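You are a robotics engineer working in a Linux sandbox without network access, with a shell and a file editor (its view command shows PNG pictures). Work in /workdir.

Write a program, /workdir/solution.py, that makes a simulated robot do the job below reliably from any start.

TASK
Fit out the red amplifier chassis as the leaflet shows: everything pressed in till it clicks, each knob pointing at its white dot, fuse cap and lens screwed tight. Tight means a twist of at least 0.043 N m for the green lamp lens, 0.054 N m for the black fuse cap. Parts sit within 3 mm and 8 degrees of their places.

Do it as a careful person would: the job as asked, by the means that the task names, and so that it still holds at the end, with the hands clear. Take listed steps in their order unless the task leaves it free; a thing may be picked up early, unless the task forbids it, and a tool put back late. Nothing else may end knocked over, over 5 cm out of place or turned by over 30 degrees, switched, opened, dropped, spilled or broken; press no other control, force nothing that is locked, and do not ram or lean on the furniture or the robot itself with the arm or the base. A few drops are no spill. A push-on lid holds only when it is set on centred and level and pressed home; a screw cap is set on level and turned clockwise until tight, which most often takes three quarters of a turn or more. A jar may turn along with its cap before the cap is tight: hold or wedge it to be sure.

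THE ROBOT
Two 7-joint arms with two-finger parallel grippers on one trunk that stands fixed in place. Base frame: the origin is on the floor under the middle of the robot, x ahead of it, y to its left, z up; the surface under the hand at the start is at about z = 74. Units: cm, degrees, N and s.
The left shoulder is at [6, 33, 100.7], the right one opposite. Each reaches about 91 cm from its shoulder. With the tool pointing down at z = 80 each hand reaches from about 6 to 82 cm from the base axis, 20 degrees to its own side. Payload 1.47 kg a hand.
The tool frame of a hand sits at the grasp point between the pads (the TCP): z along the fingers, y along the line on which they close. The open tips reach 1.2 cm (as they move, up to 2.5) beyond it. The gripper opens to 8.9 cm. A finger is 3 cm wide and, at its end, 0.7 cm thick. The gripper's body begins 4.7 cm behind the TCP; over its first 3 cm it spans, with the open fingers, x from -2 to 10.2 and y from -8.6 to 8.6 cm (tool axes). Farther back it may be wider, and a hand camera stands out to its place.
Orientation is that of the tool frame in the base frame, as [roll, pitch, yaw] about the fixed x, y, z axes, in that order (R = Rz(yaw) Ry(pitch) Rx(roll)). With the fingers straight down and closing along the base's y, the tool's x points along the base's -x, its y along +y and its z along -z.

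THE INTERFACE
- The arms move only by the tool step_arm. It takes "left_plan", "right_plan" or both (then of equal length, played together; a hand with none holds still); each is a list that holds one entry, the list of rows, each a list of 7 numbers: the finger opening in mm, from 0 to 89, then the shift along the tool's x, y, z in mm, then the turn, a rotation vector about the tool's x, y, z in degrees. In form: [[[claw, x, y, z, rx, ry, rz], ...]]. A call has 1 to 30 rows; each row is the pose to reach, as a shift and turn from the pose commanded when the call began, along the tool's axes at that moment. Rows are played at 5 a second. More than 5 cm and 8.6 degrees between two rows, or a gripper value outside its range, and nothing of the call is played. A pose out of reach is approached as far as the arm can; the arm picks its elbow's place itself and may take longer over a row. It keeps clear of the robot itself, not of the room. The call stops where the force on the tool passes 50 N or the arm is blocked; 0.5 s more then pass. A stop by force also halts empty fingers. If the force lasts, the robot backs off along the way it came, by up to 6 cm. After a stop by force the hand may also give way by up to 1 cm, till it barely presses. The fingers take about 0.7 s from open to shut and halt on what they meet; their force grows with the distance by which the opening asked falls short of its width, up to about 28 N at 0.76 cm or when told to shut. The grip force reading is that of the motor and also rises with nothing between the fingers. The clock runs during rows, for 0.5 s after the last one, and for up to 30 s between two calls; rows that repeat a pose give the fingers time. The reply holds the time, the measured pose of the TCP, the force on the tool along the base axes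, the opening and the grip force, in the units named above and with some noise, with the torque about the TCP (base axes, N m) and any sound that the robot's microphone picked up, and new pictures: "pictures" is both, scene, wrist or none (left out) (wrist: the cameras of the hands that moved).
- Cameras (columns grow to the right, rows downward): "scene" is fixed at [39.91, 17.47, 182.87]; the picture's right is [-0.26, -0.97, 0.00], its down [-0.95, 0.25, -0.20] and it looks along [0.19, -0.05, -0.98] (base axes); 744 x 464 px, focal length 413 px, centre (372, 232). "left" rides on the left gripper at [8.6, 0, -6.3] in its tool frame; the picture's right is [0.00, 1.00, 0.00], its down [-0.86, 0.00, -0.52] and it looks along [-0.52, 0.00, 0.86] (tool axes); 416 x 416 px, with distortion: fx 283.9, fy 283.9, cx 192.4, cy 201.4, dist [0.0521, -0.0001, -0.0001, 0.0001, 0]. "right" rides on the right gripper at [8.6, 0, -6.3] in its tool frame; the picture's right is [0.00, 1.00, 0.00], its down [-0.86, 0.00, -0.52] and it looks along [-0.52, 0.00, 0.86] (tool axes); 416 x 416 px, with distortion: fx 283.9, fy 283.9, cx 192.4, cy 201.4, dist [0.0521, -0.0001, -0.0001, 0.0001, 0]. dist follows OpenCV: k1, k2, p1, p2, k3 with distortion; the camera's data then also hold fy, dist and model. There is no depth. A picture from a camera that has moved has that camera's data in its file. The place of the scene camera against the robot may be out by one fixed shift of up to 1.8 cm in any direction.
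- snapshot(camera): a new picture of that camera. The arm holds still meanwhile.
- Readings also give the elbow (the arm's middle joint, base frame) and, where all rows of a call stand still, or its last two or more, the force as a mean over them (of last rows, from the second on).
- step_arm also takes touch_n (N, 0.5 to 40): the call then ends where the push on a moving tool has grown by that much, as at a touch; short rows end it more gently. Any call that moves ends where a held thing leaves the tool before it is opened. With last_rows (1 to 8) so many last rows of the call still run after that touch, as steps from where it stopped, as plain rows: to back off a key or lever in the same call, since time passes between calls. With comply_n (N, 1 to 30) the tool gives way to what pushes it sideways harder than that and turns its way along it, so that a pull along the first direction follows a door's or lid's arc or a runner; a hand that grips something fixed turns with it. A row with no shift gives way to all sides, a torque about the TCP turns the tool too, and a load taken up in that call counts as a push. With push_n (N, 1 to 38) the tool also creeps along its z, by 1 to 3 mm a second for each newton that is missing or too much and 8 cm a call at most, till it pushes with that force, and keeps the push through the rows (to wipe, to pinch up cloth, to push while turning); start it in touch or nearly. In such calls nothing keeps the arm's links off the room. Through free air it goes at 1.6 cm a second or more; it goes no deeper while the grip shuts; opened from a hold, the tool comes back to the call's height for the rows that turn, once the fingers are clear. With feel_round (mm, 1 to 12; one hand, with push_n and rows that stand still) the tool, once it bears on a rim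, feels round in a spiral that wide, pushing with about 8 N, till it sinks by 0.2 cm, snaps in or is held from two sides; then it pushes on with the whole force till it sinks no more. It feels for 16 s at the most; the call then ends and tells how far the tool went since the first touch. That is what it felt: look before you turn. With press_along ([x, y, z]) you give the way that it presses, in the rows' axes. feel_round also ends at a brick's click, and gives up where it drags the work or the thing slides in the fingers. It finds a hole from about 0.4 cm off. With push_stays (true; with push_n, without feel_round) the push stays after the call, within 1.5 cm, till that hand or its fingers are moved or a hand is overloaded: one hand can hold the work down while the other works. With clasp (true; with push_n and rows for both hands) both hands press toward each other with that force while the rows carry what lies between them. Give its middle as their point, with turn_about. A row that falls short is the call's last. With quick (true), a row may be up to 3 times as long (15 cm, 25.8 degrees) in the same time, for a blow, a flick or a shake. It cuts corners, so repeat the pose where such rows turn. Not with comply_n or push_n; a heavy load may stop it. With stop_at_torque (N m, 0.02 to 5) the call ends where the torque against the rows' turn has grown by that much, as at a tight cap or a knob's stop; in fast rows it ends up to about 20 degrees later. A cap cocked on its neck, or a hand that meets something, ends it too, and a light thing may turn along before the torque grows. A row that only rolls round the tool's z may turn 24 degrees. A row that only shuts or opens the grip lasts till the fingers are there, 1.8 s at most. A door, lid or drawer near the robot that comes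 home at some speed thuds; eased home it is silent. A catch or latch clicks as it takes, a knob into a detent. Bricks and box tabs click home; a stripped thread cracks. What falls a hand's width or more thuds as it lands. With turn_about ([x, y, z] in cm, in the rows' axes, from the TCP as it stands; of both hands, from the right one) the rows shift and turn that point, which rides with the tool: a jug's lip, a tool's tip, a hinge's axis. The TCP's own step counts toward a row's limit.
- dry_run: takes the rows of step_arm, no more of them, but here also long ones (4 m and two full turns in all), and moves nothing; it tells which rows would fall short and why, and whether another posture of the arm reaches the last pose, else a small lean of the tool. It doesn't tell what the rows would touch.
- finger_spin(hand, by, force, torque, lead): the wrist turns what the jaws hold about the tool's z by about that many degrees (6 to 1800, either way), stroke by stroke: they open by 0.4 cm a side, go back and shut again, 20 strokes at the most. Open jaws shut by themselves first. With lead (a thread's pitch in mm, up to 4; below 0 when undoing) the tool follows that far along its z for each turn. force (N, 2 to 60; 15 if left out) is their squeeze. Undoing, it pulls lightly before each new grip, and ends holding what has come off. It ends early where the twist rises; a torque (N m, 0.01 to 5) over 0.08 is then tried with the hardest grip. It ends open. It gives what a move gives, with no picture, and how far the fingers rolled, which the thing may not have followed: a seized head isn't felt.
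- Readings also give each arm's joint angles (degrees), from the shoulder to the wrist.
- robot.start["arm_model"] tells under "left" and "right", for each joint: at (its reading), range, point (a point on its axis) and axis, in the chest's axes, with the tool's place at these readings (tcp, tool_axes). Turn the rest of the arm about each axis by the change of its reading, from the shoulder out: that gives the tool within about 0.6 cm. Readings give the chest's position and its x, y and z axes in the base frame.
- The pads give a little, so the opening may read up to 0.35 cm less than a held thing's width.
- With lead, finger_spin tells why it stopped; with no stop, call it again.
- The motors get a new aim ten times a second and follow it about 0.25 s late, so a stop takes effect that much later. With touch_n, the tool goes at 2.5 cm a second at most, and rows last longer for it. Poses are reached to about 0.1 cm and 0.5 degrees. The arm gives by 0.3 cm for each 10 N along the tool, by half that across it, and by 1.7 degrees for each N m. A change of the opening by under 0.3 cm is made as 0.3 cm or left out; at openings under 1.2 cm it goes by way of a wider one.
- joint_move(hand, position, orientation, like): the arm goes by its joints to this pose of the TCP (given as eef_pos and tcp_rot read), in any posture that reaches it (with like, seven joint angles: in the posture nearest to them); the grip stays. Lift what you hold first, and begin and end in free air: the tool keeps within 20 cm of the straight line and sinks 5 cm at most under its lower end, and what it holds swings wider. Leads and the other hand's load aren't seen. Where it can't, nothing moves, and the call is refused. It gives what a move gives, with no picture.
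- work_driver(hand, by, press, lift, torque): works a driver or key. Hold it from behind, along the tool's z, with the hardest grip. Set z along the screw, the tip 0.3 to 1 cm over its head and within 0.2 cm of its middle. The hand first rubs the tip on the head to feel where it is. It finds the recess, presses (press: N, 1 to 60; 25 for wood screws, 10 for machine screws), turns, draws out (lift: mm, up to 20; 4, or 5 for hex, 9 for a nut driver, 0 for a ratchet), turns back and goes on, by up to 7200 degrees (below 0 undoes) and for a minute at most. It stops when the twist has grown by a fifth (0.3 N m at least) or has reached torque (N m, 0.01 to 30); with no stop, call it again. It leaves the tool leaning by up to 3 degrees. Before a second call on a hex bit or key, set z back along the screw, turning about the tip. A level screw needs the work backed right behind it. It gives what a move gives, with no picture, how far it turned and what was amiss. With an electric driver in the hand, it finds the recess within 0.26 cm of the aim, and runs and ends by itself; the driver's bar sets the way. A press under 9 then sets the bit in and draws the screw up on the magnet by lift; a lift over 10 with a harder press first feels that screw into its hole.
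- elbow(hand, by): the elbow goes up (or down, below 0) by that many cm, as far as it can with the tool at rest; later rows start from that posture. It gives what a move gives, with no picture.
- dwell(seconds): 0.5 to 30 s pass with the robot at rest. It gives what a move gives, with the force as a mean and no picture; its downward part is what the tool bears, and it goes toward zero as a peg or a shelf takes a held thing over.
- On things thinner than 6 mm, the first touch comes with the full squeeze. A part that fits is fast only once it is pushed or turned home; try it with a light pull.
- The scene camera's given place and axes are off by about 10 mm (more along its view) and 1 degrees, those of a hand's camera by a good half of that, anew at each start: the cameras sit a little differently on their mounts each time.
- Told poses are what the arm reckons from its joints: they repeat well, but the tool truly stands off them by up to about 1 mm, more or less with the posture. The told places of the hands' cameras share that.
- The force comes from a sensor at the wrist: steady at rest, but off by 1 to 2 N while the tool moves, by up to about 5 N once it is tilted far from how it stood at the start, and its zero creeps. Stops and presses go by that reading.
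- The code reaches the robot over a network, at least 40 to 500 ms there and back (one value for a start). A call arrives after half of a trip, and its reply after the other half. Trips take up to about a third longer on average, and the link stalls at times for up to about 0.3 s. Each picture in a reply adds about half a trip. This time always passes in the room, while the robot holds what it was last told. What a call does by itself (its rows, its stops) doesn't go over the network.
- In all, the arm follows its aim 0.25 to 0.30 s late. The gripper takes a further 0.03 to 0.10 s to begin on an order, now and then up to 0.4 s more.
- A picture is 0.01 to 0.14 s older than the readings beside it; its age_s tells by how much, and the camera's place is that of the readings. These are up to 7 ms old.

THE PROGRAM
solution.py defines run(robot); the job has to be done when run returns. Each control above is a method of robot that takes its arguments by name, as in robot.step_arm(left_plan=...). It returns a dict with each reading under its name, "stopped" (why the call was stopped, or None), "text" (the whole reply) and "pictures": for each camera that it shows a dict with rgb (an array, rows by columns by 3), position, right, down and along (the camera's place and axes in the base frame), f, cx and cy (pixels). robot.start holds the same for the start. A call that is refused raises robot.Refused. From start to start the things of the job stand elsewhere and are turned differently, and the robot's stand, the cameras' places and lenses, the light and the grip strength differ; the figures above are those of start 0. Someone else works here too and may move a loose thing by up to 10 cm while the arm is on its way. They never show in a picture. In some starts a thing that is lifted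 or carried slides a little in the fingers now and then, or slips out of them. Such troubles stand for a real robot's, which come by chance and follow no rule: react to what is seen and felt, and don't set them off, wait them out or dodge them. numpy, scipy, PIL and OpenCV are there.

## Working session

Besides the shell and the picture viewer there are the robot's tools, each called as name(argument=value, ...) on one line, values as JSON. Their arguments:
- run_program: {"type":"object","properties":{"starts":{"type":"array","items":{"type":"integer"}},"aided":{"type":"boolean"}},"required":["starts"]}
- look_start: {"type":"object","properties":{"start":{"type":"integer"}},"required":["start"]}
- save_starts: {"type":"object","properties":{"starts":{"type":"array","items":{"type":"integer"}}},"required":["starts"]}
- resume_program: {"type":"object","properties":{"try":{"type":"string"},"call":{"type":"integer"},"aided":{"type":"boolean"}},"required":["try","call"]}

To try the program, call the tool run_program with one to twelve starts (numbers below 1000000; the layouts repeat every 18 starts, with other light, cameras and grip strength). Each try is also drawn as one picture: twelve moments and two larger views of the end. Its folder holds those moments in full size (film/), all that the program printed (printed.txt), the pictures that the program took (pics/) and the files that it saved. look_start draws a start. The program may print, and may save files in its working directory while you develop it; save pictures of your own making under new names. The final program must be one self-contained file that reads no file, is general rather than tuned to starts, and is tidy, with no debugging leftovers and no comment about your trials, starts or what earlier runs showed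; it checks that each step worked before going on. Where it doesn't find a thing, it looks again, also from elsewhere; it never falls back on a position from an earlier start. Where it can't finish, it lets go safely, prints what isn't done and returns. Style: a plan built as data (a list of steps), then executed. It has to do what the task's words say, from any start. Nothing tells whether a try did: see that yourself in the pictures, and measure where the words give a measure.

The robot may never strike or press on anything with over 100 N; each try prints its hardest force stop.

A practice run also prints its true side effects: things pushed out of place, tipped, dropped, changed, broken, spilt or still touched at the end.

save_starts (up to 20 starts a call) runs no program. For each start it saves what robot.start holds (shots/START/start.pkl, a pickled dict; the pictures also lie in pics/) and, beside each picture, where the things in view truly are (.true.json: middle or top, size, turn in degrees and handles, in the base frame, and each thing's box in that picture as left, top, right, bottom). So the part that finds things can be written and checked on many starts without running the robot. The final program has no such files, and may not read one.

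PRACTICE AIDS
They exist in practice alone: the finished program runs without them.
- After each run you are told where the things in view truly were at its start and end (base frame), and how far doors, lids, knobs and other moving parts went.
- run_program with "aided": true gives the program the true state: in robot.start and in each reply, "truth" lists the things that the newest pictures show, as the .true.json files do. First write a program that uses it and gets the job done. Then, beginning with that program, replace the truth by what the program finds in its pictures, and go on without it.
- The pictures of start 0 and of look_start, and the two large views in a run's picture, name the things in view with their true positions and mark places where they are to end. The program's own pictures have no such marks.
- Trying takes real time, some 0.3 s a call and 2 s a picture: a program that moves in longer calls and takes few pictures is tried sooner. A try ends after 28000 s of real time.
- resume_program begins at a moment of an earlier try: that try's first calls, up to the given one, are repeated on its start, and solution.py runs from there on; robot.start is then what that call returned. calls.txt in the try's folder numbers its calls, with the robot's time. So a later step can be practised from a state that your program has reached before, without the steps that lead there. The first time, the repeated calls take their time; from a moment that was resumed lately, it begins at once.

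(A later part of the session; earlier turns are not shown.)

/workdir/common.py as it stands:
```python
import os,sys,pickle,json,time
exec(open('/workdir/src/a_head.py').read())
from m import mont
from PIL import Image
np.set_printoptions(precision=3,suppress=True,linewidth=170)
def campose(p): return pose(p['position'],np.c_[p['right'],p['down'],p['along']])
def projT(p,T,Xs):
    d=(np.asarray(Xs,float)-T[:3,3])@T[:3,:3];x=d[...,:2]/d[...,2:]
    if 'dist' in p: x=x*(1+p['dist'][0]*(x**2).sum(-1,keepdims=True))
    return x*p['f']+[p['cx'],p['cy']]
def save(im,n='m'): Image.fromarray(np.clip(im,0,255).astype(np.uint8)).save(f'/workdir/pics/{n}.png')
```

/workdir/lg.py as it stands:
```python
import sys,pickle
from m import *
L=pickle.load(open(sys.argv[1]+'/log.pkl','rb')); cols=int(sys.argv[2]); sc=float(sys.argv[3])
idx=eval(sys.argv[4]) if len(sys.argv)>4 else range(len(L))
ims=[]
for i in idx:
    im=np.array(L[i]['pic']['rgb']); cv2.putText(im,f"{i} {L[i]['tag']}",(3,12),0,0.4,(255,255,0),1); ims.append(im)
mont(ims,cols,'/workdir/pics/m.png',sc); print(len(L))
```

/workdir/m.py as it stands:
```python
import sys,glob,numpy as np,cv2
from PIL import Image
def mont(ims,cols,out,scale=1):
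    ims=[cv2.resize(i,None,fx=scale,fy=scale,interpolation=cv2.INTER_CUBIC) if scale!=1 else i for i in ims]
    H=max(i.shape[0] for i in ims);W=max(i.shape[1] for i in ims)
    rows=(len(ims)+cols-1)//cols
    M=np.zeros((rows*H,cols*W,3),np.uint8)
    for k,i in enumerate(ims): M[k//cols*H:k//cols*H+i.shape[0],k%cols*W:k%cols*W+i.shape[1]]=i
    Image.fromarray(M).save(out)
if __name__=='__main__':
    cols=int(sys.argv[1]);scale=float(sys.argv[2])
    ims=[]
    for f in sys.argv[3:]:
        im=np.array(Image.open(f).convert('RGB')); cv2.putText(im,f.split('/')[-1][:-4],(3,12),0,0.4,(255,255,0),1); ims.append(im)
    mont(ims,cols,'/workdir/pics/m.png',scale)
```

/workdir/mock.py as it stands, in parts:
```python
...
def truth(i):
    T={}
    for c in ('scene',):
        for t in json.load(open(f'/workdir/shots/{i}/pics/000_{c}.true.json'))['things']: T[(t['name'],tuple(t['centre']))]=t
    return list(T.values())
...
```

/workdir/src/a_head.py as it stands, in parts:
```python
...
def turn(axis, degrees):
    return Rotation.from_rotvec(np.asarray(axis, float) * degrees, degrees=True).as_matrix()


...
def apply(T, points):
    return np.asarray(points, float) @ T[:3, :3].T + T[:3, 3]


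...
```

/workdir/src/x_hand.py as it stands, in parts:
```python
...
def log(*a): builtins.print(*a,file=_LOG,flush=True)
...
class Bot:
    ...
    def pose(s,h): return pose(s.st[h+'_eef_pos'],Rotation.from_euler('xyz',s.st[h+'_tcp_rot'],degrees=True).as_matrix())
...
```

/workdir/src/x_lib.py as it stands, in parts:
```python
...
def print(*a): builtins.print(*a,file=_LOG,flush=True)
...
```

```bash
cd /workdir; d=$(ls -d runs/* | tail -1); cut -c1-330 $d/log.txt
```

```text
== pick tan-based rectifier valve [52.5, 3.8, 79.7] -90.0 0 cand 0 z [ 0.29 -0.18 -0.94]
down t 17.3 l [52.24, 4.01, 81.85] F [-0.1, 0.2, 0.3] T [-0.04, -0.01, -0.01] gap 5.08 0.1  
grip t 19.5 l [52.25, 4.02, 81.88] F [0.0, 0.8, 3.1] T [-0.01, 0.04, -0.02] gap 3.84 27.4  
lift t 22.9 l [52.22, 3.95, 90.91] F [0.0, 0.3, -0.2] T [-0.03, 0.01, -0.01] gap 3.84 27.5  
mouth [72.53 -0.65 88.44] z [ 0.31 -0.15 -0.94]
touch! t 30.9 l [72.53, -0.66, 88.32] F [0.4, 0.5, 0.6] T [-0.06, 0.0, -0.02] gap 3.84 27.3 stopped in row 9 (left hand): the force on the tool changed by as much as was asked; the commanded pose now li 
press! t 32.6 l [72.91, -0.81, 87.82] F [0.6, 0.6, 16.5] T [-0.04, 0.01, -0.03] gap 3.84 27.4  
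     None
press! t 35.8 l [73.06, -0.84, 87.51] F [-4.2, 3.2, 29.5] T [-0.06, -0.03, -0.04] gap 3.84 27.6  
     None
open t 38.6 l [73.05, -0.84, 87.52] F [0.1, 0.5, 0.1] T [-0.06, 0.02, -0.03] gap 5.29 0.0  
-! t 40.3 l [70.64, 0.24, 89.97] F [0.1, 0.5, 0.3] T [-0.06, 0.03, -0.03] gap 5.29 0.0  
  TRUTH tan-based rectifier valve [73.3, -1.1, 85.4] -85.0 7 seat [72.81 -0.79 81.1 ]
== pick black-based output valve [52.5, 10.4, 78.8] -90.0 0 cand 0 z [ 0.23 -0.11 -0.97]
down t 50.3 l [52.26, 10.53, 81.44] F [-0.1, 0.4, 0.0] T [-0.05, -0.01, -0.01] gap 4.16 0.1  
grip t 52.5 l [52.28, 10.49, 81.46] F [0.0, 0.3, 0.2] T [-0.05, 0.0, -0.01] gap 2.97 22.7  
lift t 55.8 l [52.23, 10.55, 90.41] F [-0.3, 0.3, -0.5] T [-0.04, -0.04, 0.01] gap 2.97 23.5  
mouth [72.43  7.55 88.03] z [ 0.24 -0.09 -0.97]
touch! t 63.7 l [72.4, 7.4, 87.93] F [-0.9, -1.2, 0.3] T [-0.15, 0.02, -0.01] gap 2.97 23.3 stopped in row 8 (left hand): the force on the tool changed by as much as was asked; the commanded pose now li 
press! t 67.5 l [72.37, 7.34, 86.94] F [-3.3, -0.9, 0.7] T [-0.18, 0.01, 0.0] gap 2.97 23.3 stopped in row 4 (left hand): it sank and bears again, or is held from two sides; the commanded pose is now th ['the left tool went since the first touch: [-0.03, -0.08, -0.94]', 'heard: snap']
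     stopped in row 4 (left hand): it sank and bears again, or is held from two sides; the commanded pose is now the measured one
press! t 70.7 l [72.71, 7.23, 86.82] F [-12.8, 3.3, 28.6] T [-0.07, 0.2, 0.01] gap 2.97 23.9  
     None
open t 73.5 l [72.7, 7.25, 86.83] F [-0.1, 0.3, 0.3] T [-0.05, -0.01, -0.01] gap 4.39 0.1  
-! t 75.1 l [70.92, 7.86, 89.9] F [-0.1, 0.3, 0.0] T [-0.03, -0.02, -0.01] gap 4.39 0.1  
  TRUTH black-based output valve [72.9, 7.1, 84.4] -86.0 4 seat [72.67  7.21 81.1 ]
== pick black-based output valve [52.5, 17.0, 78.8] -90.0 0 cand 0 z [ 0.72 -0.25 -0.64]
down t 85.8 l [51.8, 17.19, 81.09] F [0.2, 1.5, 0.2] T [-0.14, 0.03, -0.17] gap 4.12 0.0  
grip t 88.0 l [51.79, 17.19, 81.11] F [0.0, 1.4, 0.5] T [-0.15, 0.05, -0.18] gap 2.88 27.1  
lift t 91.2 l [51.79, 17.24, 90.12] F [0.4, 1.3, -0.3] T [-0.13, 0.04, -0.16] gap 2.88 27.1  
mouth [71.82 15.25 87.72] z [ 0.74 -0.2  -0.64]
touch! t 98.5 l [71.86, 15.24, 87.76] F [0.4, 1.4, 0.5] T [-0.12, 0.06, -0.16] gap 2.88 27.4 stopped in row 8 (left hand): the force on the tool changed by as much as was asked; the commanded pose now li 
press! t 104.6 l [71.69, 14.87, 86.62] F [-1.4, 1.2, 1.6] T [-0.09, 0.06, -0.18] gap 2.88 27.1 stopped in row 4 (left hand): it sank and bears again, or is held from two sides; the commanded pose is now th ['the left tool went since the first touch: [-0.25, -0.36, -1.13]', 'heard: snap']
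     stopped in row 4 (left hand): it sank and bears again, or is held from two sides; the commanded pose is now the measured one
press! t 107.7 l [71.78, 14.85, 86.54] F [-15.0, 4.3, 29.4] T [-0.07, 0.22, -0.16] gap 2.88 27.9  
     None
open t 110.6 l [71.77, 14.86, 86.55] F [0.1, 1.7, 0.3] T [-0.15, 0.05, -0.2] gap 4.37 0.1  
-! t 112.3 l [67.23, 16.16, 87.87] F [0.4, 1.5, 0.2] T [-0.15, 0.06, -0.18] gap 4.37 0.0  
  TRUTH black-based output valve [72.6, 14.7, 84.3] -87.0 1 seat [72.53 14.71 81.1 ]
== pick small preamp valve [41.7, 26.2, 75.0] 58.0 90 cand 1 z [-0.6   0.37 -0.71]
down! t 127.1 l [43.98, 24.81, 77.38] F [-0.9, 0.6, -0.2] T [-0.02, -0.04, 0.01] gap 3.15 0.1 stopped in row 6 (left hand): the force on the tool changed by as much as was asked; the commanded pose now li 
grip t 129.5 l [43.98, 24.81, 77.39] F [-1.0, 0.6, -0.5] T [-0.03, -0.07, 0.01] gap 1.03 0.0  
lift t 132.8 l [43.98, 24.73, 86.4] F [-1.0, 0.4, -0.4] T [-0.02, -0.07, -0.02] gap 1.03 0.0  
mouth [70.4  22.63 85.93] z [ 0.7  -0.11 -0.71]
touch t 145.7 l [70.41, 22.6, 84.47] F [0.3, 1.4, 0.2] T [-0.16, 0.06, -0.15] gap 1.03 0.1  
press! t 164.1 l [69.96, 22.51, 82.81] F [-4.8, 1.2, 8.3] T [-0.15, 0.11, -0.11] gap 0.99 0.6  ['the left tool went since the first touch: [-0.43, -0.08, -0.31]']
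     None
press! t 167.3 l [69.95, 22.53, 82.79] F [-17.3, 3.4, 29.9] T [-0.22, 0.29, -0.16] gap 1.03 1.2  
     None
open t 170.3 l [69.94, 22.5, 82.82] F [0.2, 1.3, 0.5] T [-0.12, 0.08, -0.14] gap 3.4 0.1  
-! t 171.9 l [65.83, 23.38, 84.86] F [0.4, 1.2, 0.3] T [-0.14, 0.08, -0.15] gap 3.4 0.0  
TROUBLE preamp no candidate
TROUBLE preamp no candidate
TROUBLE capac no candidate
```

```bash
cd /workdir; python - <<'E'
import pickle
L=pickle.load(open('runs/013_start14/log.pkl','rb'))
for i,l in enumerate(L):
    print(i,l['tag'],[(x['centre'],x['yaw'],x['tilt']) for x in l['truth'] if 'preamp' in x['name']])
E
python lg.py runs/013_start14 4 0.8 '[2,5,8,9]'; cat runs/013_start14/calls.txt | sed -n '60,72p' | tr '\n' ';'; ls runs/013_start14/film
```

```text
0 held [([41.7, 26.2, 75.0], 58.0, 90), ([40.8, 33.2, 75.0], -149.0, 89), ([41.4, 44.6, 75.0], 116.0, 90)]
1 over [([41.7, 26.2, 75.0], 58.0, 90), ([40.8, 33.2, 75.0], -149.0, 89), ([41.4, 44.6, 75.0], 116.0, 90)]
2 done [([41.7, 26.2, 75.0], 58.0, 90), ([40.8, 33.2, 75.0], -149.0, 89), ([41.4, 44.6, 75.0], 116.0, 90)]
3 held [([41.7, 26.2, 75.0], 58.0, 90), ([40.8, 33.2, 75.0], -149.0, 89), ([41.4, 44.6, 75.0], 116.0, 90)]
4 over [([41.7, 26.2, 75.0], 58.0, 90), ([40.8, 33.2, 75.0], -149.0, 89), ([41.4, 44.6, 75.0], 116.0, 90)]
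5 done [([41.7, 26.2, 75.0], 58.0, 90), ([40.8, 33.2, 75.0], -149.0, 89), ([41.4, 44.6, 75.0], 116.0, 90)]
6 held [([41.7, 26.2, 75.0], 58.0, 90), ([40.8, 33.2, 75.0], -149.0, 89), ([41.4, 44.6, 75.0], 116.0, 90)]
7 over [([41.7, 26.2, 75.0], 58.0, 90), ([40.8, 33.2, 75.0], -149.0, 89), ([41.4, 44.6, 75.0], 116.0, 90)]
8 done [([41.7, 26.2, 75.0], 58.0, 90), ([40.8, 33.2, 75.0], -149.0, 89), ([41.4, 44.6, 75.0], 116.0, 90)]
9 held [([40.4, 26.9, 75.0], 149.0, 89), ([40.8, 33.2, 75.0], -149.0, 89), ([41.4, 44.6, 75.0], 116.0, 90)]
10 over [([40.4, 26.9, 75.0], 149.0, 89), ([40.8, 33.2, 75.0], -149.0, 89), ([41.4, 44.6, 75.0], 116.0, 90)]
11 done [([40.4, 26.9, 75.0], 149.0, 89), ([40.8, 33.2, 75.0], -149.0, 89), ([41.4, 44.6, 75.0], 116.0, 90)]
12
60 118.6 s joint_move;61 120.9 s joint_move;62 123.1 s joint_move;63 124.6 s step_arm;64 127.1 s step_arm;65 129.5 s step_arm;66 131.2 s step_arm;67 132.8 s step_arm;68 133.2 s snapshot;69 135.2 s joint_move;70 137.5 s joint_move;71 139.9 s joint_move;72 141.5 s step_arm;00_0s.png
01_14s.png
02_33s.png
03_44s.png
04_56s.png
05_67s.png
06_86s.png
07_99s.png
08_111s.png
09_127s.png
10_164s.png
11_179s.png
```

View /workdir/pics/m.png

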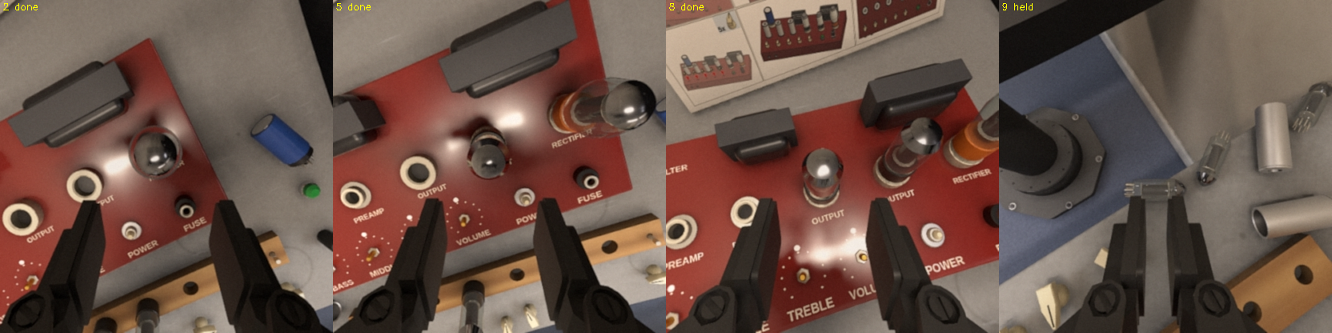

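```bash
cd /workdir; python - <<'E'
import pickle,numpy as np,cv2
from m import mont
L=pickle.load(open('runs/007_start0/log.pkl','rb'))
for i,l in enumerate(L): print(i,l['tag'],end='; ')
print()
for l in L:
  for x in l['truth'] or []:
    if any(k in x['name'] for k in('lens','fuse cap')): print(x); 
  break
import json
for x in json.load(open('shots/14/pics/000_scene.true.json'))['things']:
    if 'knob' in x['name'] or 'can' in x['name']: print(x)
E
python lg.py runs/007_start0 3 1.0 '[11,12,13,14,15,16]'
```

```text
0 ch; 1 ch; 2 ch; 3 ch; 4 ch; 5 ch; 6 ch; 7 ch; 8 ch; 9 ch; 10 ch; 11 part; 12 part; 13 part; 14 part; 15 part; 16 part; 
{'name': 'silver shielding can', 'centre': [55.8, 40.6, 75.3], 'size': [2.7, 2.7, 6.2], 'yaw': -81.0, 'tilt': 90, 'foot_top_z': [74.0, 76.7]}
{'name': 'silver shielding can', 'centre': [48.7, 36.0, 75.3], 'size': [2.7, 2.7, 6.2], 'yaw': -111.0, 'tilt': 90, 'foot_top_z': [74.0, 76.7], 'box': [262, 221, 292, 249]}
{'name': 'silver shielding can', 'centre': [42.1, 38.9, 75.3], 'size': [2.7, 2.7, 6.2], 'yaw': 146.0, 'tilt': 90, 'foot_top_z': [74.0, 76.7], 'box': [233, 245, 267, 273]}
{'name': 'cream pointer knob', 'centre': [43.8, 20.7, 75.0], 'size': [1.9, 3.1, 2.0], 'yaw': -59.0, 'tilt': 0, 'foot_top_z': [74.0, 76.0], 'box': [332, 274, 341, 291]}
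{'name': 'cream pointer knob', 'centre': [43.8, 15.0, 75.0], 'size': [1.9, 3.1, 2.0], 'yaw': -98.0, 'tilt': 0, 'foot_top_z': [74.0, 76.0], 'box': [356, 285, 367, 301]}
{'name': 'cream pointer knob', 'centre': [44.7, 10.9, 75.0], 'size': [1.9, 3.1, 2.0], 'yaw': -83.0, 'tilt': 0, 'foot_top_z': [74.0, 76.0], 'box': [379, 287, 388, 304]}
{'name': 'cream pointer knob', 'centre': [45.4, 4.9, 75.0], 'size': [1.9, 3.1, 2.0], 'yaw': 175.0, 'tilt': 0, 'foot_top_z': [74.0, 76.0], 'box': [405, 297, 421, 309]}
17
```

View /workdir/pics/m.png

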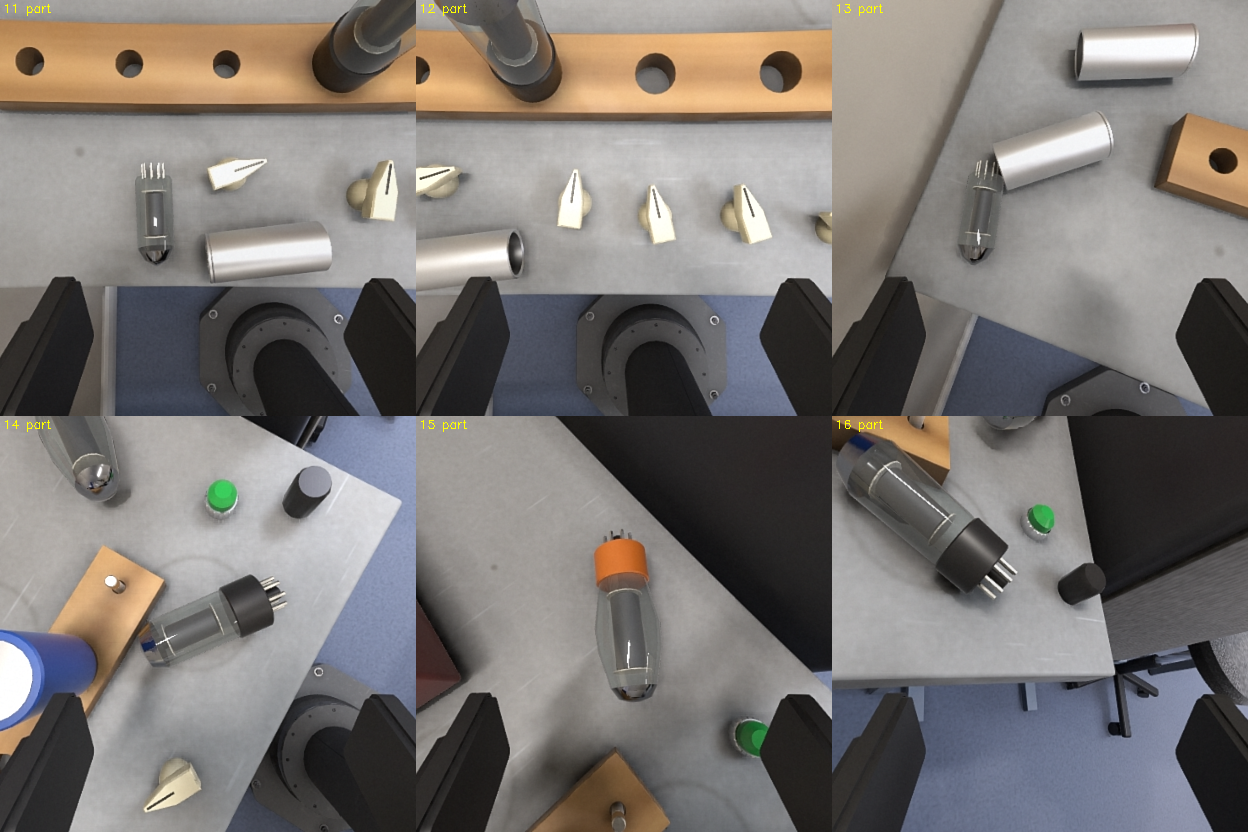

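```bash
cd /workdir; cat > t1.py <<'E'
from common import *
from mock import truth
for i in range(18):
    t=truth(i); f=[x for x in t if 'cartridge' in x['name']]; c=[x for x in t if 'chassis' in x['name']][0]
    f=f[0]['centre'][:2] if f else None
    C=pose(c['centre'][:2]+[74],turn(Z,c['yaw'])); P=apply(C,[(17.5,-6.3,0),(11,-6.3,0),(-18.5,-6.3,0),(17.5,.6,0),(-16.5,6.9,0)])
    cor=apply(C,[(a,b,0) for a in(-22,22) for b in(-10,10)])
    d=lambda y:np.hypot(P[:,0]-6,P[:,1]-y).round()
    print(i,f,c['centre'][:2],c['yaw'],'L fuse,lamp,k1,rect,filt',d(33),'R',d(-33),'gap',round(cor[:,0].min()-f[0]-1.9,1) if f else None)
E
python t1.py
```

```text
0 [52.5, -8.0] [75.2, 15.8] -95.0 L fuse,lamp,k1,rect,filt [70. 68. 65. 77. 78.] R [ 69.  73.  94.  75. 101.] gap 8.9
1 [52.5, -3.0] [72.0, 21.9] 88.0 L fuse,lamp,k1,rect,filt [73. 73. 78. 66. 65.] R [103.  98.  80.  98.  70.] gap 6.8
2 [62.5, -8.0] [84.6, 14.7] 100.0 L fuse,lamp,k1,rect,filt [82. 83. 95. 75. 83.] R [105. 102.  93.  99.  81.] gap 6.5
3 [57.5, -3.0] [78.7, 21.9] -110.0 L fuse,lamp,k1,rect,filt [66. 66. 74. 73. 85.] R [ 73.  78. 104.  77. 109.] gap 2.4
4 [62.5, -8.0] [77.8, 13.5] -90.0 L fuse,lamp,k1,rect,filt [75. 72. 66. 81. 79.] R [ 72.  75.  92.  78. 101.] gap 3.4
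5 [52.5, -8.0] [72.6, 16.3] -92.0 L fuse,lamp,k1,rect,filt [69. 66. 61. 75. 74.] R [68. 71. 91. 74. 99.] gap 7.4
6 [62.5, -8.0] [78.1, 12.4] -87.0 L fuse,lamp,k1,rect,filt [77. 74. 65. 83. 78.] R [ 72.  75.  91.  79. 100.] gap 2.6
7 [57.5, -3.0] [80.1, 15.7] 84.0 L fuse,lamp,k1,rect,filt [82. 82. 86. 75. 73.] R [105. 101.  84. 100.  73.] gap 8.5
8 [57.5, 2.0] [78.6, 20.8] -80.0 L fuse,lamp,k1,rect,filt [76. 72. 63. 82. 77.] R [ 78.  80.  95.  85. 105.] gap 5.5
9 [62.5, -8.0] [83.6, 15.5] -78.0 L fuse,lamp,k1,rect,filt [83. 79. 68. 89. 81.] R [ 81.  82.  94.  88. 104.] gap 4.8
10 [62.5, -3.0] [82.1, 17.4] -90.0 L fuse,lamp,k1,rect,filt [77. 75. 70. 84. 83.] R [ 77.  80.  98.  83. 107.] gap 7.7
11 [52.5, -8.0] [74.1, 7.9] -101.0 L fuse,lamp,k1,rect,filt [72. 69. 66. 78. 79.] R [64. 68. 89. 69. 96.] gap 5.7
12 [52.5, -8.0] [74.6, 5.3] -105.0 L fuse,lamp,k1,rect,filt [72. 70. 68. 79. 81.] R [62. 66. 89. 68. 95.] gap 4.8
13 [52.5, 2.0] [74.0, 23.7] -92.0 L fuse,lamp,k1,rect,filt [67. 65. 63. 73. 76.] R [ 73.  77.  98.  78. 105.] gap 8.8
14 [52.5, -8.0] [71.9, 16.7] -89.0 L fuse,lamp,k1,rect,filt [69. 66. 59. 75. 73.] R [68. 71. 90. 74. 98.] gap 7.1
15 [57.5, -3.0] [74.9, 20.9] -91.0 L fuse,lamp,k1,rect,filt [69. 67. 63. 75. 76.] R [ 72.  76.  96.  78. 104.] gap 5.1
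16 [57.5, 2.0] [82.6, 21.8] 92.0 L fuse,lamp,k1,rect,filt [83. 83. 89. 76. 76.] R [110. 106.  91. 104.  80.] gap 12.4
17 [57.5, -8.0] [76.1, 11.4] -96.0 L fuse,lamp,k1,rect,filt [73. 70. 66. 79. 79.] R [68. 71. 91. 74. 99.] gap 4.5
```

```bash
cd /workdir; python - <<'E'
import pickle,numpy as np,cv2
from m import mont
L=pickle.load(open('runs/007_start0/log.pkl','rb'))
def cr(i,x,y,s=45): return cv2.resize(np.array(L[i]['pic']['rgb'])[max(0,y-s):y+s,max(0,x-s):x+s],(360,360),interpolation=cv2.INTER_CUBIC)
mont([cr(11,237,175),cr(11,370,190),cr(12,158,200),cr(14,173,370),cr(14,222,83),cr(16,207,105),cr(14,308,76),cr(11,153,213,60)],4,'pics/m.png')
for l in L[11:]:
  for x in l['truth'] or []:
    if any(k in x['name'] for k in('lens','fuse cap')): print(x); 
E
```

```text
(no output)
```

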